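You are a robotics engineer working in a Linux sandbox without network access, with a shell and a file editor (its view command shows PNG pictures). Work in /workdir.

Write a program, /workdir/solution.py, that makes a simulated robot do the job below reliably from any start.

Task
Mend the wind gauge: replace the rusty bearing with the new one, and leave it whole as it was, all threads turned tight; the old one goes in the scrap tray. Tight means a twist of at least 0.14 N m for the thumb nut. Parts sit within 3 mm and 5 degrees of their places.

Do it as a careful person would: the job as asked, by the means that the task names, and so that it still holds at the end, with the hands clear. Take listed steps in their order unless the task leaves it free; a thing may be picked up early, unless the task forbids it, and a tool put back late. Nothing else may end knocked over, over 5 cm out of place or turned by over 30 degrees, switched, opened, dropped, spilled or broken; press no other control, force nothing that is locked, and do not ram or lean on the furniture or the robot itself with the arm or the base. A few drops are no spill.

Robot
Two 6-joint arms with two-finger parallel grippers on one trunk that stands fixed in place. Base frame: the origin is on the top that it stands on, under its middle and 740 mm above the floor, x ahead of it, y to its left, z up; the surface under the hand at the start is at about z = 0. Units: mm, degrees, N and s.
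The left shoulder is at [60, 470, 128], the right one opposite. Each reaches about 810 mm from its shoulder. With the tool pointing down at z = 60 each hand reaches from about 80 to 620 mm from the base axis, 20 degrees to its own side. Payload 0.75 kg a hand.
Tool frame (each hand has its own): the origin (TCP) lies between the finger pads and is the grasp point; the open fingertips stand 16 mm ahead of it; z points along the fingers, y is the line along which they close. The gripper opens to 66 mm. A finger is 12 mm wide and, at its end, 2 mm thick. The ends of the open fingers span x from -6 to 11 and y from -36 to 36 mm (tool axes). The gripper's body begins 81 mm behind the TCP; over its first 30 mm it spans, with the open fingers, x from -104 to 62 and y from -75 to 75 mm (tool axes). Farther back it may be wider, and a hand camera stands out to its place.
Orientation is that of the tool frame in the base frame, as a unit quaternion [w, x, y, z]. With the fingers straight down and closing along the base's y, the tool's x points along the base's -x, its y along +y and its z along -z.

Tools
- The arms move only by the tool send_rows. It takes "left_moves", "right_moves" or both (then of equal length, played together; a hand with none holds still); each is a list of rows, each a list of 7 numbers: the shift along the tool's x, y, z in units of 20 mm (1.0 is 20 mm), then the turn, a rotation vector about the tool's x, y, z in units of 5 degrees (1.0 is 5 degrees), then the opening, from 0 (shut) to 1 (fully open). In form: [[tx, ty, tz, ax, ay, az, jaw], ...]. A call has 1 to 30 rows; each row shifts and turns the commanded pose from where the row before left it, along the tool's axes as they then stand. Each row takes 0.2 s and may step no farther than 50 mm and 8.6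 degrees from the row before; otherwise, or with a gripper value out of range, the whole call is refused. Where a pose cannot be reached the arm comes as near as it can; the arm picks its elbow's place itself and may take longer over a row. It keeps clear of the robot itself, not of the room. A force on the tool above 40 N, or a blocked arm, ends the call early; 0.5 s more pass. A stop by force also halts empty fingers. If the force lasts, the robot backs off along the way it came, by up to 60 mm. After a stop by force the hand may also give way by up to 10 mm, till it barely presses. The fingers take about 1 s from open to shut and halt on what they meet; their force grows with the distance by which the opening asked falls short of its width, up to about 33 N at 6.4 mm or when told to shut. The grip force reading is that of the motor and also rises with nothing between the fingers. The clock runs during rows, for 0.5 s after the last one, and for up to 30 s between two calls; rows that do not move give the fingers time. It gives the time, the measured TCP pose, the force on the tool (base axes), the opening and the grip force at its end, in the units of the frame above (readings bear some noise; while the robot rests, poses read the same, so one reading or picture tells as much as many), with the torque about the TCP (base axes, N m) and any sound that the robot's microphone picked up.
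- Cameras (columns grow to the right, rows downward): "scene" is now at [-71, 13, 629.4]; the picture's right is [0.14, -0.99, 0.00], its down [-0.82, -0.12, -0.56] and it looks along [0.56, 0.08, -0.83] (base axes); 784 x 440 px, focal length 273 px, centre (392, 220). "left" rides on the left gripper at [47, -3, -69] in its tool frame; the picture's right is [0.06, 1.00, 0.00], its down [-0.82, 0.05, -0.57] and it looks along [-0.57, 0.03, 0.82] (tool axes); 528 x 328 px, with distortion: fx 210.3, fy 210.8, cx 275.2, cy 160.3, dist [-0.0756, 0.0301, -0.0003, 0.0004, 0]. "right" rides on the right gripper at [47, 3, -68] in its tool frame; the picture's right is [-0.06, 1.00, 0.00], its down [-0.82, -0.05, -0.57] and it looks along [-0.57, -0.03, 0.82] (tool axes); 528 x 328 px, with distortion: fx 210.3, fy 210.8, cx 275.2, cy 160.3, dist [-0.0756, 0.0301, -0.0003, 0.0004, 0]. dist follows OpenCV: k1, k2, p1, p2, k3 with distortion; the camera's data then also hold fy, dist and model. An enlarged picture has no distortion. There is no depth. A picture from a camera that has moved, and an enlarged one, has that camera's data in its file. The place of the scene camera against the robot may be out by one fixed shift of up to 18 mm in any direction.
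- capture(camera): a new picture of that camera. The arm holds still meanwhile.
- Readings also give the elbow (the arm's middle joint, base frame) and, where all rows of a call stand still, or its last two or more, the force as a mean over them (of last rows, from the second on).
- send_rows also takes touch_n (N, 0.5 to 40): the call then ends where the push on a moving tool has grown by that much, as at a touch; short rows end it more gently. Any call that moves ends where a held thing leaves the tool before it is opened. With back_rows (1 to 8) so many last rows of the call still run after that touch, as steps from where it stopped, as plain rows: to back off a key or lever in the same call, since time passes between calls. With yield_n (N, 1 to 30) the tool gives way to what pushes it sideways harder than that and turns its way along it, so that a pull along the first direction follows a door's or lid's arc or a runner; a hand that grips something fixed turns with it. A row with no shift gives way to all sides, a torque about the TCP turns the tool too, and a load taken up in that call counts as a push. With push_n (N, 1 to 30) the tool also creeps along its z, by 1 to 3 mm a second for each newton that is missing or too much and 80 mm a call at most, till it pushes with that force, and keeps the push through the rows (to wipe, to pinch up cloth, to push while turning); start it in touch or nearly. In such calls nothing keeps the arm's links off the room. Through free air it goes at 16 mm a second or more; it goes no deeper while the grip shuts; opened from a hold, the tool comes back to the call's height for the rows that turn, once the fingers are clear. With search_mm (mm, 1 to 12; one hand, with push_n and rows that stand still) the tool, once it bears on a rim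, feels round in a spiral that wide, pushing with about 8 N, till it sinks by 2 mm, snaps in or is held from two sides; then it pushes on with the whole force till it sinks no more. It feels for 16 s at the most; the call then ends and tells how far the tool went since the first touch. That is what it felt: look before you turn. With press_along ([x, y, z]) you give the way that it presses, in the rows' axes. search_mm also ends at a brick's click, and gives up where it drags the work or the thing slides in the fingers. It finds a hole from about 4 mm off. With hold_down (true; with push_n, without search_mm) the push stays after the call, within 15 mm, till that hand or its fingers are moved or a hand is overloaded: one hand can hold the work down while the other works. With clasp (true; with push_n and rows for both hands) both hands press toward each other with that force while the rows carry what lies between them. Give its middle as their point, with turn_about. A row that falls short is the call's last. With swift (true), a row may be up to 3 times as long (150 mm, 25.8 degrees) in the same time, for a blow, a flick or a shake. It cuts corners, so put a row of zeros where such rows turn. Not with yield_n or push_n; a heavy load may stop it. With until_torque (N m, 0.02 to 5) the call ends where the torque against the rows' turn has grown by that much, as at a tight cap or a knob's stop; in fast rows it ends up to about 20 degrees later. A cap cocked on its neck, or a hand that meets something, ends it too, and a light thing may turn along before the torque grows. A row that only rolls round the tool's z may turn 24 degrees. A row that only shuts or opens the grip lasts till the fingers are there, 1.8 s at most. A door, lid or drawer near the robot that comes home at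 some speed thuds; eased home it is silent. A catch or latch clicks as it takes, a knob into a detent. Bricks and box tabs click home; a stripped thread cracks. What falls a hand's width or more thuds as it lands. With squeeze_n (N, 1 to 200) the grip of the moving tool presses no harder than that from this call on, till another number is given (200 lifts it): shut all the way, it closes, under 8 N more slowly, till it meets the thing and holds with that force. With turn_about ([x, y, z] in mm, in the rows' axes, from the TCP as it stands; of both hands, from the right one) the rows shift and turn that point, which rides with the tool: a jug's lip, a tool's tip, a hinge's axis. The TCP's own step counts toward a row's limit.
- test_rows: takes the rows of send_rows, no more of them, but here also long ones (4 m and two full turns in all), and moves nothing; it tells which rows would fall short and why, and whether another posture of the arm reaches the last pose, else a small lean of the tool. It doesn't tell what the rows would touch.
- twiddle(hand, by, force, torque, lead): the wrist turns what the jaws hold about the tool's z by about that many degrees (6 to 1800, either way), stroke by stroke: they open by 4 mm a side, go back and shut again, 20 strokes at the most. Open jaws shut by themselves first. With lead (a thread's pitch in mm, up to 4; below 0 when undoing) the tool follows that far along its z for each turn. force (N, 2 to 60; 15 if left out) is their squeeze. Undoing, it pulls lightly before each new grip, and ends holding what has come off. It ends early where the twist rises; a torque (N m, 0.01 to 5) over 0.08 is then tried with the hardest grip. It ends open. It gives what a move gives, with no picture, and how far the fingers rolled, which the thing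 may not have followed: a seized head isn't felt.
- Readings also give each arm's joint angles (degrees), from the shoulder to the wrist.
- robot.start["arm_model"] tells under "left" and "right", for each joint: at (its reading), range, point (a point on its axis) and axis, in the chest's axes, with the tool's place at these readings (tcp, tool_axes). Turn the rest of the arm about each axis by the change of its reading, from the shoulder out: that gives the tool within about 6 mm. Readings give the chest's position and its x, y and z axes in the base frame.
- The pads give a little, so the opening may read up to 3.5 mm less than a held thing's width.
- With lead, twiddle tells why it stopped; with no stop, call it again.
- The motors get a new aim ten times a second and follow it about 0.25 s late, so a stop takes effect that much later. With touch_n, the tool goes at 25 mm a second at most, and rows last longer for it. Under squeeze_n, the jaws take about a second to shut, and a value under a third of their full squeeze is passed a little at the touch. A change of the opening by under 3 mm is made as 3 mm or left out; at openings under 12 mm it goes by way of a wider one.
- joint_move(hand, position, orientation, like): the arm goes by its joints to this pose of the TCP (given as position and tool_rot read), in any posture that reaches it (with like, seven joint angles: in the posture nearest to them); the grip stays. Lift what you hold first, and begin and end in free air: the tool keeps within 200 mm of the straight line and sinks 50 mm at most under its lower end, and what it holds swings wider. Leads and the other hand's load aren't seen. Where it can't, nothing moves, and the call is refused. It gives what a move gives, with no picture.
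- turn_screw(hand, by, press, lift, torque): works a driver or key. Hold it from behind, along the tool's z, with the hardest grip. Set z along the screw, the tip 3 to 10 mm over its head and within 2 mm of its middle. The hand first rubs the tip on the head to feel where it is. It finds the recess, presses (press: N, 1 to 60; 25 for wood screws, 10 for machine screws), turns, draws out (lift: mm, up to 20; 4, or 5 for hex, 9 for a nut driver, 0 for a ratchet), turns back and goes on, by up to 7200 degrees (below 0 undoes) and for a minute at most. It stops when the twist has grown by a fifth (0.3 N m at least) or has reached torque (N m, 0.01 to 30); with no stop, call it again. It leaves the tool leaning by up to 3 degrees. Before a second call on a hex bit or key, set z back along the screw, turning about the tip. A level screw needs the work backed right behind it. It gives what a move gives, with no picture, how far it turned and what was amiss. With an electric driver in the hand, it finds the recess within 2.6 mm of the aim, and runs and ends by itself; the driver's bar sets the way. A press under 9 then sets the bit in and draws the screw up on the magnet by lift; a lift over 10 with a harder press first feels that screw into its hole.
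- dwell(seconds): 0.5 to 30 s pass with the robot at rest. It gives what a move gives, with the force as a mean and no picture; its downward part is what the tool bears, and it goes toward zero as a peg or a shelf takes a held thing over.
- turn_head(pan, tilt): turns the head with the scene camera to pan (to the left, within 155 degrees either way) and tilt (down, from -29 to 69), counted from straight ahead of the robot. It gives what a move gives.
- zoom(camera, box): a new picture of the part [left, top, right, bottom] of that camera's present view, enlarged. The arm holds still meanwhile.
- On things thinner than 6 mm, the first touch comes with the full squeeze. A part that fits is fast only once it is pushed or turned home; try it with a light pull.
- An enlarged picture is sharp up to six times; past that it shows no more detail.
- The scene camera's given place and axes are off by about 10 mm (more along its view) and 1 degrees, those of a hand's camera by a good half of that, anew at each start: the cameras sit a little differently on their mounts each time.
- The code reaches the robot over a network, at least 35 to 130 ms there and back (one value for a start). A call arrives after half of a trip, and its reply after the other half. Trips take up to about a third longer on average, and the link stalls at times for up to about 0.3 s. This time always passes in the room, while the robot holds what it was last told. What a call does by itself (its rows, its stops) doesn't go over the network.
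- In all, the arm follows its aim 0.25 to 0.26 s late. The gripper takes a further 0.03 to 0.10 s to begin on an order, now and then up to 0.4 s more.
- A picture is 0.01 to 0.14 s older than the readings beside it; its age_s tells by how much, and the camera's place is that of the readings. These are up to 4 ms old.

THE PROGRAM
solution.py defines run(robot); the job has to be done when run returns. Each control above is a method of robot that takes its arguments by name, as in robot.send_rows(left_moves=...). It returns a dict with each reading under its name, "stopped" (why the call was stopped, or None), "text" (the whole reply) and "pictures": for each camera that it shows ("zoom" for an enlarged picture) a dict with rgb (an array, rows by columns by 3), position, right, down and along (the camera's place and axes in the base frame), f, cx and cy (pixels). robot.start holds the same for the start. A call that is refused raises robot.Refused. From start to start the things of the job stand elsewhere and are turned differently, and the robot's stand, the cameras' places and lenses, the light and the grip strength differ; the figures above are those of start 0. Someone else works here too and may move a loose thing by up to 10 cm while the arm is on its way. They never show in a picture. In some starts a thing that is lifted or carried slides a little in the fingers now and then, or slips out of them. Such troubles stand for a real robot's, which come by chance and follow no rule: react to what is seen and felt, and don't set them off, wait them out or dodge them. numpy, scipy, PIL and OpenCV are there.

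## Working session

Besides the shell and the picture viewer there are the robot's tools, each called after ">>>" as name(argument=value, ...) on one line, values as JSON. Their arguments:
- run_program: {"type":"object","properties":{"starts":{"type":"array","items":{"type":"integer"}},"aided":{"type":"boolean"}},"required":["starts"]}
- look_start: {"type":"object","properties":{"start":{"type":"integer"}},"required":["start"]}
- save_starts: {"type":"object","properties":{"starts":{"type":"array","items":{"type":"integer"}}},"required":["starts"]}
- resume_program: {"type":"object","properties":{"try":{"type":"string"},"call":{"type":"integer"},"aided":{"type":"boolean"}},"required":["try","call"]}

Start 0 reads:
time_s: 0.0
left_position: [308.6, 461.2, 351.1]
left_tool_rot: [-0.008, -0.001, 1.0, 0.001]
left_contact_force: [0.2, -0.6, 0.3]
left_wrist_torque: [-0.01, -0.01, 0.05]
left_opening: 65.9
left_gripper_force: 0.1
left_joint angles: [2.1, -15.7, 0.0, 82.6, -0.1, 114.1, 2.2]
left_elbow: [36.0, 471.0, 433.1]
right_position: [300.2, -470.0, 324.2]
right_tool_rot: [-0.008, -0.002, 1.0, 0.0]
right_contact_force: [0.9, 0.0, -0.2]
right_wrist_torque: [-0.01, 0.0, 0.0]
right_opening: 65.9
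right_gripper_force: 0.1
right_joint angles: [0.0, -19.1, 0.0, 91.0, 0.0, 109.0, -0.2]
right_elbow: [18.0, -470.2, 431.0]
chest position: [0.1, -0.1, 128.0]
chest axes: [[1.0, 0.0, 0.0], [0.0, 1.0, 0.0], [0.0, 0.0, 1.0]]
head pan, tilt: [8.3, 55.7]
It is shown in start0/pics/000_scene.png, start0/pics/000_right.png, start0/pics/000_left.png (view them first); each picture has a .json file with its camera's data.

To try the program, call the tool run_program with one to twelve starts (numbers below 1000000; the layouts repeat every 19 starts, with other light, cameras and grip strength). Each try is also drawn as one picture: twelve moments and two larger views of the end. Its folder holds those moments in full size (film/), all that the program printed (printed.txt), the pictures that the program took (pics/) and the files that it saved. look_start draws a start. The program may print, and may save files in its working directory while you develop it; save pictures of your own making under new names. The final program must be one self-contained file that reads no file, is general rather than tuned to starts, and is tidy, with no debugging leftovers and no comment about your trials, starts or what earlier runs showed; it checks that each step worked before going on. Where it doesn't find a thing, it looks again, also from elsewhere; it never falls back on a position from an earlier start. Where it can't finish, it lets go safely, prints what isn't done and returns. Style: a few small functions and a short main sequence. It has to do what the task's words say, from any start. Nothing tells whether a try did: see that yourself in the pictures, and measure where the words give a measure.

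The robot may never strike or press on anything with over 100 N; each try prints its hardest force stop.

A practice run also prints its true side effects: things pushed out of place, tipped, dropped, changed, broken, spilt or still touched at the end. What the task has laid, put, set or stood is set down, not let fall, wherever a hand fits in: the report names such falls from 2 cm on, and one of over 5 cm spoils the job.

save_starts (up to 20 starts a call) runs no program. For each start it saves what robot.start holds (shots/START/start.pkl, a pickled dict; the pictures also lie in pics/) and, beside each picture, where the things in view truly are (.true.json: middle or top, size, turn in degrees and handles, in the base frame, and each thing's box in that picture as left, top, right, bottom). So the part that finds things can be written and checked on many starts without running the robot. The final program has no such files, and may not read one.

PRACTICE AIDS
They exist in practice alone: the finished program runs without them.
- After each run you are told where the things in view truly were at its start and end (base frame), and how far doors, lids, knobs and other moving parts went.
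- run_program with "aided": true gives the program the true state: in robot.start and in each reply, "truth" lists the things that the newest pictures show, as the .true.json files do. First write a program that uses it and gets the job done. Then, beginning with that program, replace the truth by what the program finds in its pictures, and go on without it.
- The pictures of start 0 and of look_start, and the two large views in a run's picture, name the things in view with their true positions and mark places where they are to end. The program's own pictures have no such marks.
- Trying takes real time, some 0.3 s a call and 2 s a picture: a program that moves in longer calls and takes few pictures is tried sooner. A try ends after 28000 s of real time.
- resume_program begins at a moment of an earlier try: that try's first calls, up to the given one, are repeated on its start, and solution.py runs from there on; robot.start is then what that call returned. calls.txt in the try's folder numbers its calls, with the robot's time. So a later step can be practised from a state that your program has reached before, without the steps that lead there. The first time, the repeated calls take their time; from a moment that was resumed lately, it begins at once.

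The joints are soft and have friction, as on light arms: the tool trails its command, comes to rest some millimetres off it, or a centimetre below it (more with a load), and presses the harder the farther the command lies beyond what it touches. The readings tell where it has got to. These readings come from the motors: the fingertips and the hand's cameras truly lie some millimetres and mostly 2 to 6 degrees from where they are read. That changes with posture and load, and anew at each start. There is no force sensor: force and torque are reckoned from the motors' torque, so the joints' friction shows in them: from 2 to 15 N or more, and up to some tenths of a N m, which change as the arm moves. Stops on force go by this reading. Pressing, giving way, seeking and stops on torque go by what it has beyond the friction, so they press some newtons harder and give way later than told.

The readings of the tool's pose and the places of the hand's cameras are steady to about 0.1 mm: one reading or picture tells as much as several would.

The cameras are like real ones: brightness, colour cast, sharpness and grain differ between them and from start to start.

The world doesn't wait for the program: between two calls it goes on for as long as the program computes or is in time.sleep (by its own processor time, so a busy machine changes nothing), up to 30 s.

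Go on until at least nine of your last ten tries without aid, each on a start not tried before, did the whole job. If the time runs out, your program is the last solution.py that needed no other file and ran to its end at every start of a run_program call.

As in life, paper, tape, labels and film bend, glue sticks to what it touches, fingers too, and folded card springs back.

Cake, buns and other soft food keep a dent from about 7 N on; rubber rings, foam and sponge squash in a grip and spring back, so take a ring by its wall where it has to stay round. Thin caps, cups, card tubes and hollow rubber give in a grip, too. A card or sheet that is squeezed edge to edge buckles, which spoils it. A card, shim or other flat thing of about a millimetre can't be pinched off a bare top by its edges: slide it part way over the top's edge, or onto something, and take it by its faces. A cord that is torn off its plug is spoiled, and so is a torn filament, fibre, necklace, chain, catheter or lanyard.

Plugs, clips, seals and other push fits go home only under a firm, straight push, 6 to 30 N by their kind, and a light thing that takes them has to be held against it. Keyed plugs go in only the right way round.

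```bash
cd /workdir; ls -laR . | head -50; cat start0/pics/*.json; nproc; free -g; python3 -c "import cv2, scipy, numpy; print(cv2.__version__, scipy.__version__, numpy.__version__)"
```

```text
.:
total 16
drwxr-xr-x  4 agent agent 4096 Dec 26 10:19 .
drwxr-xr-x 22 root  root  4096 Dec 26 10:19 ..
drwxr-xr-x  2 agent agent 4096 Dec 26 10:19 pics
drwxr-xr-x  3 agent agent 4096 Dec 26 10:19 start0

./pics:
total 8
drwxr-xr-x 2 agent agent 4096 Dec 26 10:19 .
drwxr-xr-x 4 agent agent 4096 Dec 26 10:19 ..

./start0:
total 12
drwxr-xr-x 3 agent agent 4096 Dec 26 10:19 .
drwxr-xr-x 4 agent agent 4096 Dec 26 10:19 ..
drwxr-xr-x 2 agent agent 4096 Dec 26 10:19 pics

./start0/pics:
total 1028
drwxr-xr-x 2 agent agent   4096 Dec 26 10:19 .
drwxr-xr-x 3 agent agent   4096 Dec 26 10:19 ..
-rw-r--r-- 1 agent agent    272 Jan  1  1970 000_left.json
-rw-r--r-- 1 agent agent 260269 Jan  1  1970 000_left.png
-rw-r--r-- 1 agent agent    276 Jan  1  1970 000_right.json
-rw-r--r-- 1 agent agent 236899 Jan  1  1970 000_right.png
-rw-r--r-- 1 agent agent    194 Jan  1  1970 000_scene.json
-rw-r--r-- 1 agent agent 530217 Jan  1  1970 000_scene.png
{"position": [263.0, 457.4, 420.1], "right": [-0.0613, 0.9981, 0.0031], "down": [0.8256, 0.049, 0.5621], "along": [0.5609, 0.0371, -0.827], "f": 210.3, "cx": 275.2, "cy": 160.3, "fy": 210.8, "dist": [-0.0756, 0.0301, -0.0003, 0.0004, 0], "model": "radial", "age_s": 0.031}{"position": [253.6, -467.8, 393.1], "right": [0.0565, 0.9984, -0.0012], "down": [0.826, -0.0461, 0.5619], "along": [0.5609, -0.0328, -0.8273], "f": 210.3, "cx": 275.2, "cy": 160.3, "fy": 210.8, "dist": [-0.0756, 0.0301, -0.0003, 0.0004, 0], "model": "radial", "age_s": 0.038}{"position": [-71.0, 13.0, 629.4], "right": [0.1441, -0.9896, 0.0], "down": [-0.8179, -0.1191, -0.5629], "along":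 [0.5571, 0.0811, -0.8265], "f": 272.7, "cx": 392.0, "cy": 220.0, "age_s": 0.041}2
               total        used        free      shared  buff/cache   available
Mem:               3           0           3           0           0           3
Swap:              0           0           0
4.12.0 1.16.1 2.3.5
```

View /workdir/start0/pics/000_scene.png

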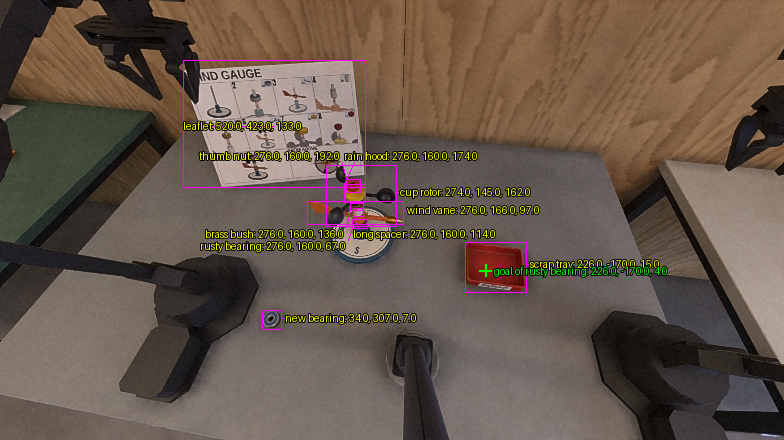

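View /workdir/start0/pics/000_right.png

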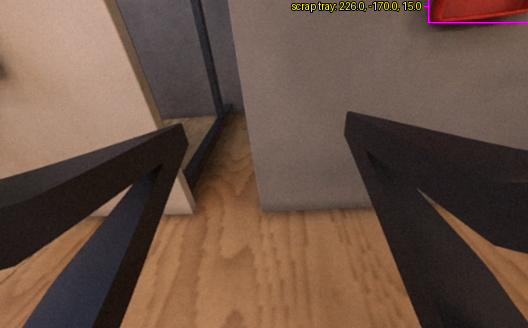

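View /workdir/start0/pics/000_left.png

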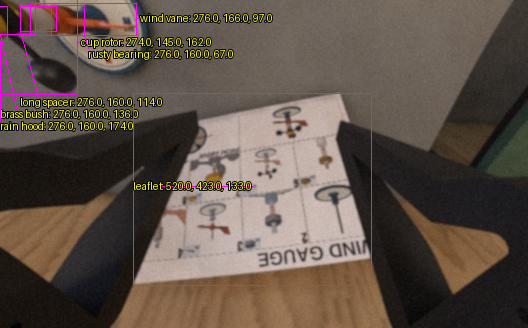

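>>> save_starts(starts=[0,1,2,3,4,5,6,7,8,9,10,11,12,13,14,15,16,17,18])

```text
shots/0: start.pkl, pics/000_scene.true.json, pics/000_right.true.json, pics/000_left.true.json
shots/1: start.pkl, pics/000_scene.true.json, pics/000_right.true.json, pics/000_left.true.json
shots/2: start.pkl, pics/000_scene.true.json, pics/000_right.true.json, pics/000_left.true.json
shots/3: start.pkl, pics/000_scene.true.json, pics/000_right.true.json, pics/000_left.true.json
shots/4: start.pkl, pics/000_scene.true.json, pics/000_right.true.json, pics/000_left.true.json
shots/5: start.pkl, pics/000_scene.true.json, pics/000_right.true.json, pics/000_left.true.json
shots/6: start.pkl, pics/000_scene.true.json, pics/000_right.true.json, pics/000_left.true.json
shots/7: start.pkl, pics/000_scene.true.json, pics/000_right.true.json, pics/000_left.true.json
shots/8: start.pkl, pics/000_scene.true.json, pics/000_right.true.json, pics/000_left.true.json
shots/9: start.pkl, pics/000_scene.true.json, pics/000_right.true.json, pics/000_left.true.json
shots/10: start.pkl, pics/000_scene.true.json, pics/000_right.true.json, pics/000_left.true.json
shots/11: start.pkl, pics/000_scene.true.json, pics/000_right.true.json, pics/000_left.true.json
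shots/12: start.pkl, pics/000_scene.true.json, pics/000_right.true.json, pics/000_left.true.json
shots/13: start.pkl, pics/000_scene.true.json, pics/000_right.true.json, pics/000_left.true.json
shots/14: start.pkl, pics/000_scene.true.json, pics/000_right.true.json, pics/000_left.true.json
shots/15: start.pkl, pics/000_scene.true.json, pics/000_right.true.json, pics/000_left.true.json
shots/16: start.pkl, pics/000_scene.true.json, pics/000_right.true.json, pics/000_left.true.json
shots/17: start.pkl, pics/000_scene.true.json, pics/000_right.true.json, pics/000_left.true.json
shots/18: start.pkl, pics/000_scene.true.json, pics/000_right.true.json, pics/000_left.true.json
```

```bash
cd /workdir; ls shots/0 shots/0/pics; cat shots/0/pics/000_scene.true.json; python3 -c "
import pickle
s=pickle.load(open('shots/0/start.pkl','rb'))
for k,v in s.items():
    if k=='pictures':
        for c,p in v.items(): print(c,{a:(b if a!='rgb' else b.shape) for a,b in p.items()})
    else: print(k,repr(v))
"
```

```text
shots/0:
pics
start.pkl

shots/0/pics:
000_left.json
000_left.png
000_left.true.json
000_right.json
000_right.png
000_right.true.json
000_scene.json
000_scene.png
000_scene.true.json
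{"time_s": 0.0, "things": [{"name": "new bearing", "centre": [34.0, 307.0, 7.0], "size": [35.0, 35.0, 14.0], "yaw": 136.0, "tilt": 0, "foot_top_z": [0.0, 14.0], "box": [262, 310, 281, 329]}, {"name": "wind vane", "centre": [276.0, 166.0, 97.0], "size": [224.0, 32.0, 46.0], "yaw": -90.0, "tilt": 0, "foot_top_z": [74.0, 120.0], "box": [307, 201, 403, 224]}, {"name": "long spacer", "centre": [276.0, 160.0, 114.0], "size": [22.0, 22.0, 32.0], "yaw": -90.0, "tilt": 0, "foot_top_z": [98.0, 130.0], "box": [353, 208, 363, 216]}, {"name": "brass bush", "centre": [276.0, 160.0, 136.0], "size": [30.0, 30.0, 12.0], "yaw": -90.0, "tilt": 0, "foot_top_z": [130.0, 142.0], "box": [350, 203, 363, 210]}, {"name": "cup rotor", "centre": [274.0, 145.0, 162.0], "size": [144.0, 152.0, 39.0], "yaw": -90.0, "tilt": 0, "foot_top_z": [142.0, 181.0], "box": [326, 165, 396, 226]}, {"name": "rain hood", "centre": [276.0, 160.0, 174.0], "size": [44.0, 44.0, 16.0], "yaw": -90.0, "tilt": 0, "foot_top_z": [166.0, 182.0], "box": [344, 184, 365, 202]}, {"name": "thumb nut", "centre": [276.0, 160.0, 192.0], "size": [28.0, 28.0, 17.0], "yaw": -90.0, "tilt": 0, "foot_top_z": [184.0, 201.0], "box": [346, 179, 360, 192]}, {"name": "rusty bearing", "centre": [276.0, 160.0, 67.0], "size": [35.0, 35.0, 14.0], "yaw": -90.0, "tilt": 0, "foot_top_z": [60.0, 74.0], "box": [352, 219, 367, 228]}, {"name": "scrap tray", "top": [226.0, -170.0, 4.0], "size": [120.0, 90.0], "yaw": -90.0}, {"name": "leaflet", "centre": [520.0, 423.0, 133.0], "size": [420.0, 193.0, 265.0], "yaw": -75.0, "tilt": 0, "foot_top_z": [0.0, 265.0], "box": [183, 60, 365, 187]}, {"name": "scrap tray", "centre": [226.0, -170.0, 15.0], "size": [130.0, 100.0, 30.0], "yaw": -90.0, "tilt": 0, "foot_top_z": [0.0, 30.0], "box": [465, 242, 526, 292]}]}stopped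 None
text 'time_s: 0.0\nleft_position: [308.6, 461.2, 351.1]\nleft_tool_rot: [-0.008, -0.001, 1.0, 0.001]\nleft_contact_force: [0.2, -0.6, 0.3]\nleft_wrist_torque: [-0.01, -0.01, 0.05]\nleft_opening: 65.9\nleft_gripper_force: 0.1\nleft_joint angles: [2.1, -15.7, 0.0, 82.6, -0.1, 114.1, 2.2]\nleft_elbow: [36.0, 471.0, 433.1]\nright_position: [300.2, -470.0, 324.2]\nright_tool_rot: [-0.008, -0.002, 1.0, 0.0]\nright_contact_force: [0.9, 0.0, -0.2]\nright_wrist_torque: [-0.01, 0.0, 0.0]\nright_opening: 65.9\nright_gripper_force: 0.1\nright_joint angles: [0.0, -19.1, 0.0, 91.0, 0.0, 109.0, -0.2]\nright_elbow: [18.0, -470.2, 431.0]\nchest position: [0.1, -0.1, 128.0]\nchest axes: [[1.0, 0.0, 0.0], [0.0, 1.0, 0.0], [0.0, 0.0, 1.0]]\nhead pan, tilt: [8.3, 55.7]'
time_s 0.0
left_position [308.6, 461.2, 351.1]
left_tool_rot [-0.008, -0.001, 1.0, 0.001]
left_contact_force [0.2, -0.6, 0.3]
left_wrist_torque [-0.01, -0.01, 0.05]
left_opening 65.9
left_gripper_force 0.1
left_joint angles [2.1, -15.7, 0.0, 82.6, -0.1, 114.1, 2.2]
left_elbow [36.0, 471.0, 433.1]
right_position [300.2, -470.0, 324.2]
right_tool_rot [-0.008, -0.002, 1.0, 0.0]
right_contact_force [0.9, 0.0, -0.2]
right_wrist_torque [-0.01, 0.0, 0.0]
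right_opening 65.9
right_gripper_force 0.1
right_joint angles [0.0, -19.1, 0.0, 91.0, 0.0, 109.0, -0.2]
right_elbow [18.0, -470.2, 431.0]
chest position [0.1, -0.1, 128.0]
chest axes [[1.0, 0.0, 0.0], [0.0, 1.0, 0.0], [0.0, 0.0, 1.0]]
head pan, tilt [8.3, 55.7]
scene {'position': array([-71. ,  13. , 629.4]), 'right': array([ 0.1441, -0.9896,  0.    ]), 'down': array([-0.8179, -0.1191, -0.5629]), 'along': array([ 0.5571,  0.0811, -0.8265]), 'f': 272.7, 'cx': 392.0, 'cy': 220.0, 'age_s': 0.041, 'rgb': (440, 784, 3)}
right {'position': array([ 253.6, -467.8,  393.1]), 'right': array([ 0.0565,  0.9984, -0.0012]), 'down': array([ 0.826 , -0.0461,  0.5619]), 'along': array([ 0.5609, -0.0328, -0.8273]), 'f': 210.3, 'cx': 275.2, 'cy': 160.3, 'fy': 210.8, 'dist': array([-0.0756,  0.0301, -0.0003,  0.0004,  0.    ]), 'model': 'radial', 'age_s': 0.038, 'rgb': (328, 528, 3)}
left {'position': array([263. , 457.4, 420.1]), 'right': array([-0.0613,  0.9981,  0.0031]), 'down': array([0.8256, 0.049 , 0.5621]), 'along': array([ 0.5609,  0.0371, -0.827 ]), 'f': 210.3, 'cx': 275.2, 'cy': 160.3, 'fy': 210.8, 'dist': array([-0.0756,  0.0301, -0.0003,  0.0004,  0.    ]), 'model': 'radial', 'age_s': 0.031, 'rgb': (328, 528, 3)}
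arm_model {'left': {'at': [2.13, -15.69, 0.0, 82.59, -0.07, 114.06, 2.16], 'range': [[-175.0, 175.0], [-104.0, 70.0], [0.0, 0.0], [2.0, 178.0], [-175.0, 175.0], [-105.0, 126.0], [-175.0, 175.0]], 'point': [[60.0, 470.0, -48.0], [60.0, 470.0, 0.0], [60.0, 470.0, 0.0], [36.2, 470.9, 305.0], [220.1, 464.0, 383.4], [312.0, 460.6, 422.7], [310.2, 460.8, 317.9]], 'axis': [[0.0, 0.0, -1.0], [0.0371, 0.9993, 0.0], [0.0, 0.0, 0.0], [0.0371, 0.9993, 0.0], [-0.9192, 0.0342, -0.3923], [0.0367, 0.9993, 0.0011], [0.0168, -0.0017, 0.9999]], 'slides': [False, False, False, False, False, False, False], 'tcp': [308.7, 461.0, 222.9], 'tool_axes': [[-0.9999, -0.0019, 0.016], [-0.0019, 1.0, 0.0017], [-0.016, 0.0017, -0.9999]]}, 'right': {'at': [0.01, -19.08, 0.0, 91.04, -0.04, 109.01, -0.25], 'range': [[-175.0, 175.0], [-104.0, 70.0], [0.0, 0.0], [2.0, 178.0], [-175.0, 175.0], [-105.0, 126.0], [-175.0, 175.0]], 'point': [[60.0, -470.0, -48.0], [60.0, -470.0, 0.0], [60.0, -470.0, 0.0], [18.2, -470.0, 303.0], [208.4, -470.0, 364.9], [303.5, -469.9, 395.9], [301.7, -470.0, 291.2]], 'axis': [[0.0, 0.0, 1.0], [-0.0002, 1.0, 0.0], [0.0, 0.0, 0.0], [-0.0002, 1.0, 0.0], [0.9509, 0.0002, 0.3096], [0.0, 1.0, -0.0006], [-0.0171, -0.0006, -0.9999]], 'slides': [False, False, False, False, False, False, False], 'tcp': [300.2, -470.1, 196.2], 'tool_axes': [[-0.9999, -0.0035, 0.0163], [-0.0035, 1.0, -0.0006], [-0.0163, -0.0006, -0.9999]]}}
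```

```bash
cd /workdir; python3 -c "
import json,pickle
for i in range(19):
    t=json.load(open(f'shots/{i}/pics/000_scene.true.json'))
    s=pickle.load(open(f'shots/{i}/start.pkl','rb'))
    print('---',i, s['left_position'], s['right_position'], s['head pan, tilt'], s['pictures']['scene']['position'], s['pictures']['scene']['f'], s['chest position'])
    for x in t['things']:
        if 'centre' in x: print('   ',x['name'],x['centre'],x['size'],x['yaw'],x.get('foot_top_z'))
"
python3 -c "
from PIL import Image
W=Image.new('RGB',(784*2,440*3))
for k in range(3):
  W=Image.new('RGB',(784*2,440*3))
  for j in range(6):
    W.paste(Image.open(f'/workdir/shots/{k*6+j+1}/pics/000_scene.png'),((j%2)*784,(j//2)*440))
  W.save(f'/workdir/pics/m{k}.png')
"
```

```text
--- 0 [308.6, 461.2, 351.1] [300.2, -470.0, 324.2] [8.3, 55.7] [-71.   13.  629.4] 272.7 [0.1, -0.1, 128.0]
    new bearing [34.0, 307.0, 7.0] [35.0, 35.0, 14.0] 136.0 [0.0, 14.0]
    wind vane [276.0, 166.0, 97.0] [224.0, 32.0, 46.0] -90.0 [74.0, 120.0]
    long spacer [276.0, 160.0, 114.0] [22.0, 22.0, 32.0] -90.0 [98.0, 130.0]
    brass bush [276.0, 160.0, 136.0] [30.0, 30.0, 12.0] -90.0 [130.0, 142.0]
    cup rotor [274.0, 145.0, 162.0] [144.0, 152.0, 39.0] -90.0 [142.0, 181.0]
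    rain hood [276.0, 160.0, 174.0] [44.0, 44.0, 16.0] -90.0 [166.0, 182.0]
    thumb nut [276.0, 160.0, 192.0] [28.0, 28.0, 17.0] -90.0 [184.0, 201.0]
    rusty bearing [276.0, 160.0, 67.0] [35.0, 35.0, 14.0] -90.0 [60.0, 74.0]
    leaflet [520.0, 423.0, 133.0] [420.0, 193.0, 265.0] -75.0 [0.0, 265.0]
    scrap tray [226.0, -170.0, 15.0] [130.0, 100.0, 30.0] -90.0 [0.0, 30.0]
--- 1 [257.3, 134.0, 349.2] [300.0, -469.5, 323.9] [8.3, 68.8] [-92.8   9.8 611.3] 276.9 [-0.1, 0.0, 127.9]
    new bearing [261.0, 274.0, 7.0] [35.0, 35.0, 14.0] -24.0 [0.0, 14.0]
    wind vane [226.0, 66.0, 97.0] [224.0, 32.0, 46.0] -90.0 [74.0, 120.0]
    long spacer [226.0, 60.0, 114.0] [22.0, 22.0, 32.0] -90.0 [98.0, 130.0]
    brass bush [226.0, 60.0, 136.0] [30.0, 30.0, 12.0] -90.0 [130.0, 142.0]
    cup rotor [224.0, 45.0, 162.0] [144.0, 152.0, 39.0] -90.0 [142.0, 181.0]
    rain hood [226.0, 60.0, 174.0] [44.0, 44.0, 16.0] -90.0 [166.0, 182.0]
    thumb nut [226.0, 60.0, 192.0] [28.0, 28.0, 17.0] -90.0 [184.0, 201.0]
    rusty bearing [226.0, 60.0, 67.0] [35.0, 35.0, 14.0] -90.0 [60.0, 74.0]
    scrap tray [176.0, -270.0, 15.0] [130.0, 100.0, 30.0] -90.0 [0.0, 30.0]
--- 2 [285.9, 307.1, 374.4] [300.2, -469.3, 323.7] [-7.3, 67.3] [-90.   -9.  613.1] 276.4 [0.0, -0.0, 128.0]
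    new bearing [75.0, 272.0, 7.0] [35.0, 35.0, 14.0] 36.0 [0.0, 14.0]
    wind vane [226.0, 166.0, 97.0] [224.0, 32.0, 46.0] -90.0 [74.0, 120.0]
    long spacer [226.0, 160.0, 114.0] [22.0, 22.0, 32.0] -90.0 [98.0, 130.0]
    brass bush [226.0, 160.0, 136.0] [30.0, 30.0, 12.0] -90.0 [130.0, 142.0]
    cup rotor [224.0, 145.0, 162.0] [144.0, 152.0, 39.0] -90.0 [142.0, 181.0]
    rain hood [226.0, 160.0, 174.0] [44.0, 44.0, 16.0] -90.0 [166.0, 182.0]
    thumb nut [226.0, 160.0, 192.0] [28.0, 28.0, 17.0] -90.0 [184.0, 201.0]
    rusty bearing [226.0, 160.0, 67.0] [35.0, 35.0, 14.0] -90.0 [60.0, 74.0]
    leaflet [485.0, 425.0, 133.0] [420.0, 193.0, 265.0] -81.0 [0.0, 265.0]
--- 3 [273.2, 317.7, 350.5] [300.5, -469.3, 324.6] [-11.1, 53.7] [-68.6 -17.8 632.7] 275.5 [0.0, -0.0, 127.9]
    new bearing [196.0, 348.0, 7.0] [35.0, 35.0, 14.0] 146.0 [0.0, 14.0]
    wind vane [226.0, 116.0, 97.0] [224.0, 32.0, 46.0] -90.0 [74.0, 120.0]
    long spacer [226.0, 110.0, 114.0] [22.0, 22.0, 32.0] -90.0 [98.0, 130.0]
    brass bush [226.0, 110.0, 136.0] [30.0, 30.0, 12.0] -90.0 [130.0, 142.0]
    cup rotor [224.0, 95.0, 162.0] [144.0, 152.0, 39.0] -90.0 [142.0, 181.0]
    rain hood [226.0, 110.0, 174.0] [44.0, 44.0, 16.0] -90.0 [166.0, 182.0]
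    thumb nut [226.0, 110.0, 192.0] [28.0, 28.0, 17.0] -90.0 [184.0, 201.0]
    rusty bearing [226.0, 110.0, 67.0] [35.0, 35.0, 14.0] -90.0 [60.0, 74.0]
    leaflet [413.0, 414.0, 133.0] [420.0, 193.0, 265.0] -90.0 [0.0, 265.0]
    scrap tray [176.0, -220.0, 15.0] [130.0, 100.0, 30.0] -90.0 [0.0, 30.0]
--- 4 [304.9, 287.3, 349.9] [300.3, -469.8, 324.3] [-6.1, 54.0] [-67.9  -9.8 632.2] 361.1 [-0.2, -0.1, 128.0]
    new bearing [185.0, 314.0, 7.0] [35.0, 35.0, 14.0] -170.0 [0.0, 14.0]
    wind vane [276.0, 116.0, 97.0] [224.0, 32.0, 46.0] -90.0 [74.0, 120.0]
    long spacer [276.0, 110.0, 114.0] [22.0, 22.0, 32.0] -90.0 [98.0, 130.0]
    brass bush [276.0, 110.0, 136.0] [30.0, 30.0, 12.0] -90.0 [130.0, 142.0]
    cup rotor [274.0, 95.0, 162.0] [144.0, 152.0, 39.0] -90.0 [142.0, 181.0]
    rain hood [276.0, 110.0, 174.0] [44.0, 44.0, 16.0] -90.0 [166.0, 182.0]
    thumb nut [276.0, 110.0, 192.0] [28.0, 28.0, 17.0] -90.0 [184.0, 201.0]
    rusty bearing [276.0, 110.0, 67.0] [35.0, 35.0, 14.0] -90.0 [60.0, 74.0]
    leaflet [478.0, 513.0, 133.0] [420.0, 193.0, 265.0] -87.0 [0.0, 265.0]
    scrap tray [226.0, -220.0, 15.0] [130.0, 100.0, 30.0] -90.0 [0.0, 30.0]
--- 5 [278.2, 219.5, 350.0] [300.5, -469.9, 324.0] [-9.1, 68.8] [-93.  -10.8 611.3] 289.0 [0.0, 0.1, 128.1]
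    new bearing [57.0, 278.0, 7.0] [35.0, 35.0, 14.0] -73.0 [0.0, 14.0]
    wind vane [226.0, 66.0, 97.0] [224.0, 32.0, 46.0] -90.0 [74.0, 120.0]
    long spacer [226.0, 60.0, 114.0] [22.0, 22.0, 32.0] -90.0 [98.0, 130.0]
    brass bush [226.0, 60.0, 136.0] [30.0, 30.0, 12.0] -90.0 [130.0, 142.0]
    cup rotor [224.0, 45.0, 162.0] [144.0, 152.0, 39.0] -90.0 [142.0, 181.0]
    rain hood [226.0, 60.0, 174.0] [44.0, 44.0, 16.0] -90.0 [166.0, 182.0]
    thumb nut [226.0, 60.0, 192.0] [28.0, 28.0, 17.0] -90.0 [184.0, 201.0]
    rusty bearing [226.0, 60.0, 67.0] [35.0, 35.0, 14.0] -90.0 [60.0, 74.0]
    scrap tray [176.0, -270.0, 15.0] [130.0, 100.0, 30.0] -90.0 [0.0, 30.0]
    leaflet [392.0, 515.0, 133.0] [420.0, 193.0, 265.0] -93.0 [0.0, 265.0]
--- 6 [293.9, 299.0, 350.4] [300.3, -469.5, 324.3] [5.8, 58.5] [-74.8   8.6 625.1] 343.6 [-0.1, 0.0, 128.1]
    new bearing [394.0, 121.0, 7.0] [35.0, 35.0, 14.0] 10.0 [0.0, 14.0]
    wind vane [226.0, 166.0, 97.0] [224.0, 32.0, 46.0] -90.0 [74.0, 120.0]
    long spacer [226.0, 160.0, 114.0] [22.0, 22.0, 32.0] -90.0 [98.0, 130.0]
    brass bush [226.0, 160.0, 136.0] [30.0, 30.0, 12.0] -90.0 [130.0, 142.0]
    cup rotor [224.0, 145.0, 162.0] [144.0, 152.0, 39.0] -90.0 [142.0, 181.0]
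    rain hood [226.0, 160.0, 174.0] [44.0, 44.0, 16.0] -90.0 [166.0, 182.0]
    thumb nut [226.0, 160.0, 192.0] [28.0, 28.0, 17.0] -90.0 [184.0, 201.0]
    rusty bearing [226.0, 160.0, 67.0] [35.0, 35.0, 14.0] -90.0 [60.0, 74.0]
    leaflet [505.0, 444.0, 133.0] [420.0, 193.0, 265.0] -86.0 [0.0, 265.0]
--- 7 [285.9, 210.3, 349.8] [300.3, -470.4, 324.0] [-9.9, 50.0] [-63.2 -16.9 638.8] 267.1 [0.1, -0.0, 127.9]
    new bearing [169.0, 380.0, 7.0] [35.0, 35.0, 14.0] -35.0 [0.0, 14.0]
    wind vane [226.0, 66.0, 97.0] [224.0, 32.0, 46.0] -90.0 [74.0, 120.0]
    long spacer [226.0, 60.0, 114.0] [22.0, 22.0, 32.0] -90.0 [98.0, 130.0]
    brass bush [226.0, 60.0, 136.0] [30.0, 30.0, 12.0] -90.0 [130.0, 142.0]
    cup rotor [224.0, 45.0, 162.0] [144.0, 152.0, 39.0] -90.0 [142.0, 181.0]
    rain hood [226.0, 60.0, 174.0] [44.0, 44.0, 16.0] -90.0 [166.0, 182.0]
    thumb nut [226.0, 60.0, 192.0] [28.0, 28.0, 17.0] -90.0 [184.0, 201.0]
    rusty bearing [226.0, 60.0, 67.0] [35.0, 35.0, 14.0] -90.0 [60.0, 74.0]
    scrap tray [176.0, -270.0, 15.0] [130.0, 100.0, 30.0] -90.0 [0.0, 30.0]
    leaflet [419.0, 496.0, 133.0] [420.0, 193.0, 265.0] -80.0 [0.0, 265.0]
--- 8 [295.9, 297.0, 350.4] [300.1, -470.5, 324.0] [24.6, 66.3] [-94.2  30.2 614.4] 302.7 [-0.1, -0.0, 127.9]
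    new bearing [198.0, 399.0, 7.0] [35.0, 35.0, 14.0] -62.0 [0.0, 14.0]
    wind vane [276.0, 116.0, 97.0] [224.0, 32.0, 46.0] -90.0 [74.0, 120.0]
    long spacer [276.0, 110.0, 114.0] [22.0, 22.0, 32.0] -90.0 [98.0, 130.0]
    brass bush [276.0, 110.0, 136.0] [30.0, 30.0, 12.0] -90.0 [130.0, 142.0]
    cup rotor [274.0, 95.0, 162.0] [144.0, 152.0, 39.0] -90.0 [142.0, 181.0]
    rain hood [276.0, 110.0, 174.0] [44.0, 44.0, 16.0] -90.0 [166.0, 182.0]
    thumb nut [276.0, 110.0, 192.0] [28.0, 28.0, 17.0] -90.0 [184.0, 201.0]
    rusty bearing [276.0, 110.0, 67.0] [35.0, 35.0, 14.0] -90.0 [60.0, 74.0]
    leaflet [470.0, 488.0, 133.0] [420.0, 193.0, 265.0] -93.0 [0.0, 265.0]
    scrap tray [226.0, -220.0, 15.0] [130.0, 100.0, 30.0] -90.0 [0.0, 30.0]
--- 9 [300.6, 468.9, 343.0] [261.3, -123.5, 349.0] [-6.0, 52.0] [-65.1 -10.1 635.4] 290.0 [-0.1, 0.0, 128.1]
    new bearing [142.0, 289.0, 7.0] [35.0, 35.0, 14.0] 145.0 [0.0, 14.0]
    wind vane [326.0, -34.0, 97.0] [224.0, 32.0, 46.0] -90.0 [74.0, 120.0]
    long spacer [326.0, -40.0, 114.0] [22.0, 22.0, 32.0] -90.0 [98.0, 130.0]
    brass bush [326.0, -40.0, 136.0] [30.0, 30.0, 12.0] -90.0 [130.0, 142.0]
    cup rotor [324.0, -55.0, 162.0] [144.0, 152.0, 39.0] -90.0 [142.0, 181.0]
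    rain hood [326.0, -40.0, 174.0] [44.0, 44.0, 16.0] -90.0 [166.0, 182.0]
    thumb nut [326.0, -40.0, 192.0] [28.0, 28.0, 17.0] -90.0 [184.0, 201.0]
    rusty bearing [326.0, -40.0, 67.0] [35.0, 35.0, 14.0] -90.0 [60.0, 74.0]
    leaflet [510.0, 403.0, 133.0] [420.0, 193.0, 265.0] -81.0 [0.0, 265.0]
    scrap tray [276.0, -370.0, 15.0] [130.0, 100.0, 30.0] -90.0 [0.0, 30.0]
--- 10 [253.8, 140.0, 349.4] [268.1, -108.3, 348.8] [-4.1, 60.3] [-77.5  -6.  622.4] 280.1 [0.0, 0.0, 128.0]
    new bearing [294.0, 202.0, 7.0] [35.0, 35.0, 14.0] 76.0 [0.0, 14.0]
    wind vane [226.0, 66.0, 97.0] [224.0, 32.0, 46.0] -90.0 [74.0, 120.0]
    long spacer [226.0, 60.0, 114.0] [22.0, 22.0, 32.0] -90.0 [98.0, 130.0]
    brass bush [226.0, 60.0, 136.0] [30.0, 30.0, 12.0] -90.0 [130.0, 142.0]
    cup rotor [224.0, 45.0, 162.0] [144.0, 152.0, 39.0] -90.0 [142.0, 181.0]
    rain hood [226.0, 60.0, 174.0] [44.0, 44.0, 16.0] -90.0 [166.0, 182.0]
    thumb nut [226.0, 60.0, 192.0] [28.0, 28.0, 17.0] -90.0 [184.0, 201.0]
    rusty bearing [226.0, 60.0, 67.0] [35.0, 35.0, 14.0] -90.0 [60.0, 74.0]
    scrap tray [176.0, -270.0, 15.0] [130.0, 100.0, 30.0] -90.0 [0.0, 30.0]
--- 11 [317.6, 312.9, 349.8] [300.0, -470.8, 324.1] [0.8, 60.2] [-77.1   1.2 622.6] 327.3 [0.1, -0.1, 127.9]
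    new bearing [233.0, 248.0, 7.0] [35.0, 35.0, 14.0] 80.0 [0.0, 14.0]
    wind vane [226.0, 116.0, 97.0] [224.0, 32.0, 46.0] -90.0 [74.0, 120.0]
    long spacer [226.0, 110.0, 114.0] [22.0, 22.0, 32.0] -90.0 [98.0, 130.0]
    brass bush [226.0, 110.0, 136.0] [30.0, 30.0, 12.0] -90.0 [130.0, 142.0]
    cup rotor [224.0, 95.0, 162.0] [144.0, 152.0, 39.0] -90.0 [142.0, 181.0]
    rain hood [226.0, 110.0, 174.0] [44.0, 44.0, 16.0] -90.0 [166.0, 182.0]
    thumb nut [226.0, 110.0, 192.0] [28.0, 28.0, 17.0] -90.0 [184.0, 201.0]
    rusty bearing [226.0, 110.0, 67.0] [35.0, 35.0, 14.0] -90.0 [60.0, 74.0]
    leaflet [436.0, 494.0, 133.0] [420.0, 193.0, 265.0] -79.0 [0.0, 265.0]
    scrap tray [176.0, -220.0, 15.0] [130.0, 100.0, 30.0] -90.0 [0.0, 30.0]
--- 12 [284.2, 212.5, 349.8] [300.4, -469.5, 323.9] [-11.9, 49.0] [-62.5 -20.4 640.5] 319.3 [-0.0, 0.0, 128.0]
    new bearing [273.0, 246.0, 7.0] [35.0, 35.0, 14.0] -125.0 [0.0, 14.0]
    wind vane [276.0, 116.0, 97.0] [224.0, 32.0, 46.0] -90.0 [74.0, 120.0]
    long spacer [276.0, 110.0, 114.0] [22.0, 22.0, 32.0] -90.0 [98.0, 130.0]
    brass bush [276.0, 110.0, 136.0] [30.0, 30.0, 12.0] -90.0 [130.0, 142.0]
    cup rotor [274.0, 95.0, 162.0] [144.0, 152.0, 39.0] -90.0 [142.0, 181.0]
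    rain hood [276.0, 110.0, 174.0] [44.0, 44.0, 16.0] -90.0 [166.0, 182.0]
    thumb nut [276.0, 110.0, 192.0] [28.0, 28.0, 17.0] -90.0 [184.0, 201.0]
    rusty bearing [276.0, 110.0, 67.0] [35.0, 35.0, 14.0] -90.0 [60.0, 74.0]
    scrap tray [226.0, -220.0, 15.0] [130.0, 100.0, 30.0] -90.0 [0.0, 30.0]
    leaflet [420.0, 543.0, 133.0] [420.0, 193.0, 265.0] -86.0 [0.0, 265.0]
--- 13 [273.6, 317.5, 350.8] [300.1, -469.8, 324.1] [0.8, 53.2] [-66.3   1.3 633.3] 338.3 [0.1, -0.0, 128.0]
    new bearing [165.0, 363.0, 7.0] [35.0, 35.0, 14.0] -19.0 [0.0, 14.0]
    wind vane [276.0, 166.0, 97.0] [224.0, 32.0, 46.0] -90.0 [74.0, 120.0]
    long spacer [276.0, 160.0, 114.0] [22.0, 22.0, 32.0] -90.0 [98.0, 130.0]
    brass bush [276.0, 160.0, 136.0] [30.0, 30.0, 12.0] -90.0 [130.0, 142.0]
    cup rotor [274.0, 145.0, 162.0] [144.0, 152.0, 39.0] -90.0 [142.0, 181.0]
    rain hood [276.0, 160.0, 174.0] [44.0, 44.0, 16.0] -90.0 [166.0, 182.0]
    thumb nut [276.0, 160.0, 192.0] [28.0, 28.0, 17.0] -90.0 [184.0, 201.0]
    rusty bearing [276.0, 160.0, 67.0] [35.0, 35.0, 14.0] -90.0 [60.0, 74.0]
    leaflet [505.0, 485.0, 133.0] [420.0, 193.0, 265.0] -76.0 [0.0, 265.0]
    scrap tray [226.0, -170.0, 15.0] [130.0, 100.0, 30.0] -90.0 [0.0, 30.0]
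--- 14 [254.7, 137.6, 349.4] [300.4, -470.0, 324.0] [-0.1, 62.2] [-8.050e+01 -2.000e-01  6.197e+02] 322.7 [0.1, -0.2, 127.8]
    new bearing [103.0, 301.0, 7.0] [35.0, 35.0, 14.0] -24.0 [0.0, 14.0]
    wind vane [326.0, 66.0, 97.0] [224.0, 32.0, 46.0] -90.0 [74.0, 120.0]
    long spacer [326.0, 60.0, 114.0] [22.0, 22.0, 32.0] -90.0 [98.0, 130.0]
    brass bush [326.0, 60.0, 136.0] [30.0, 30.0, 12.0] -90.0 [130.0, 142.0]
    cup rotor [324.0, 45.0, 162.0] [144.0, 152.0, 39.0] -90.0 [142.0, 181.0]
    rain hood [326.0, 60.0, 174.0] [44.0, 44.0, 16.0] -90.0 [166.0, 182.0]
    thumb nut [326.0, 60.0, 192.0] [28.0, 28.0, 17.0] -90.0 [184.0, 201.0]
    rusty bearing [326.0, 60.0, 67.0] [35.0, 35.0, 14.0] -90.0 [60.0, 74.0]
    scrap tray [276.0, -270.0, 15.0] [130.0, 100.0, 30.0] -90.0 [0.0, 30.0]
--- 15 [274.3, 317.5, 350.8] [300.0, -470.1, 324.0] [4.7, 55.1] [-69.3   7.5 630.4] 339.5 [0.0, -0.1, 128.1]
    new bearing [139.0, 344.0, 7.0] [35.0, 35.0, 14.0] -160.0 [0.0, 14.0]
    wind vane [276.0, 116.0, 97.0] [224.0, 32.0, 46.0] -90.0 [74.0, 120.0]
    long spacer [276.0, 110.0, 114.0] [22.0, 22.0, 32.0] -90.0 [98.0, 130.0]
    brass bush [276.0, 110.0, 136.0] [30.0, 30.0, 12.0] -90.0 [130.0, 142.0]
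    cup rotor [274.0, 95.0, 162.0] [144.0, 152.0, 39.0] -90.0 [142.0, 181.0]
    rain hood [276.0, 110.0, 174.0] [44.0, 44.0, 16.0] -90.0 [166.0, 182.0]
    thumb nut [276.0, 110.0, 192.0] [28.0, 28.0, 17.0] -90.0 [184.0, 201.0]
    rusty bearing [276.0, 110.0, 67.0] [35.0, 35.0, 14.0] -90.0 [60.0, 74.0]
    leaflet [515.0, 467.0, 133.0] [420.0, 193.0, 265.0] -79.0 [0.0, 265.0]
    scrap tray [226.0, -220.0, 15.0] [130.0, 100.0, 30.0] -90.0 [0.0, 30.0]
--- 16 [300.1, 469.4, 324.1] [299.8, -469.9, 323.9] [-16.1, 64.7] [-87.7 -20.8 616.4] 323.8 [0.1, -0.0, 128.0]
    new bearing [129.0, 256.0, 7.0] [35.0, 35.0, 14.0] -90.0 [0.0, 14.0]
    wind vane [226.0, 16.0, 97.0] [224.0, 32.0, 46.0] -90.0 [74.0, 120.0]
    long spacer [226.0, 10.0, 114.0] [22.0, 22.0, 32.0] -90.0 [98.0, 130.0]
    brass bush [226.0, 10.0, 136.0] [30.0, 30.0, 12.0] -90.0 [130.0, 142.0]
    cup rotor [224.0, -5.0, 162.0] [144.0, 152.0, 39.0] -90.0 [142.0, 181.0]
    rain hood [226.0, 10.0, 174.0] [44.0, 44.0, 16.0] -90.0 [166.0, 182.0]
    thumb nut [226.0, 10.0, 192.0] [28.0, 28.0, 17.0] -90.0 [184.0, 201.0]
    rusty bearing [226.0, 10.0, 67.0] [35.0, 35.0, 14.0] -90.0 [60.0, 74.0]
    leaflet [440.0, 367.0, 133.0] [420.0, 193.0, 265.0] -94.0 [0.0, 265.0]
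    scrap tray [176.0, -320.0, 15.0] [130.0, 100.0, 30.0] -90.0 [0.0, 30.0]
--- 17 [283.3, 213.0, 349.8] [300.6, -470.4, 324.4] [-12.6, 65.5] [-88.1 -16.1 615.4] 274.7 [0.2, 0.2, 128.0]
    new bearing [181.0, 255.0, 7.0] [35.0, 35.0, 14.0] -31.0 [0.0, 14.0]
    wind vane [276.0, 116.0, 97.0] [224.0, 32.0, 46.0] -90.0 [74.0, 120.0]
    long spacer [276.0, 110.0, 114.0] [22.0, 22.0, 32.0] -90.0 [98.0, 130.0]
    brass bush [276.0, 110.0, 136.0] [30.0, 30.0, 12.0] -90.0 [130.0, 142.0]
    cup rotor [274.0, 95.0, 162.0] [144.0, 152.0, 39.0] -90.0 [142.0, 181.0]
    rain hood [276.0, 110.0, 174.0] [44.0, 44.0, 16.0] -90.0 [166.0, 182.0]
    thumb nut [276.0, 110.0, 192.0] [28.0, 28.0, 17.0] -90.0 [184.0, 201.0]
    rusty bearing [276.0, 110.0, 67.0] [35.0, 35.0, 14.0] -90.0 [60.0, 74.0]
    leaflet [506.0, 390.0, 133.0] [420.0, 193.0, 265.0] -91.0 [0.0, 265.0]
    scrap tray [226.0, -220.0, 15.0] [130.0, 100.0, 30.0] -90.0 [0.0, 30.0]
--- 18 [291.1, 202.4, 349.9] [300.3, -469.5, 324.4] [5.2, 51.4] [-64.    8.7 636.4] 340.3 [-0.2, 0.0, 127.9]
    new bearing [147.0, 166.0, 7.0] [35.0, 35.0, 14.0] 104.0 [0.0, 14.0]
    wind vane [276.0, 116.0, 97.0] [224.0, 32.0, 46.0] -90.0 [74.0, 120.0]
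    long spacer [276.0, 110.0, 114.0] [22.0, 22.0, 32.0] -90.0 [98.0, 130.0]
    brass bush [276.0, 110.0, 136.0] [30.0, 30.0, 12.0] -90.0 [130.0, 142.0]
    cup rotor [274.0, 95.0, 162.0] [144.0, 152.0, 39.0] -90.0 [142.0, 181.0]
    rain hood [276.0, 110.0, 174.0] [44.0, 44.0, 16.0] -90.0 [166.0, 182.0]
    thumb nut [276.0, 110.0, 192.0] [28.0, 28.0, 17.0] -90.0 [184.0, 201.0]
    rusty bearing [276.0, 110.0, 67.0] [35.0, 35.0, 14.0] -90.0 [60.0, 74.0]
    leaflet [498.0, 442.0, 133.0] [420.0, 193.0, 265.0] -82.0 [0.0, 265.0]
    scrap tray [226.0, -220.0, 15.0] [130.0, 100.0, 30.0] -90.0 [0.0, 30.0]
```

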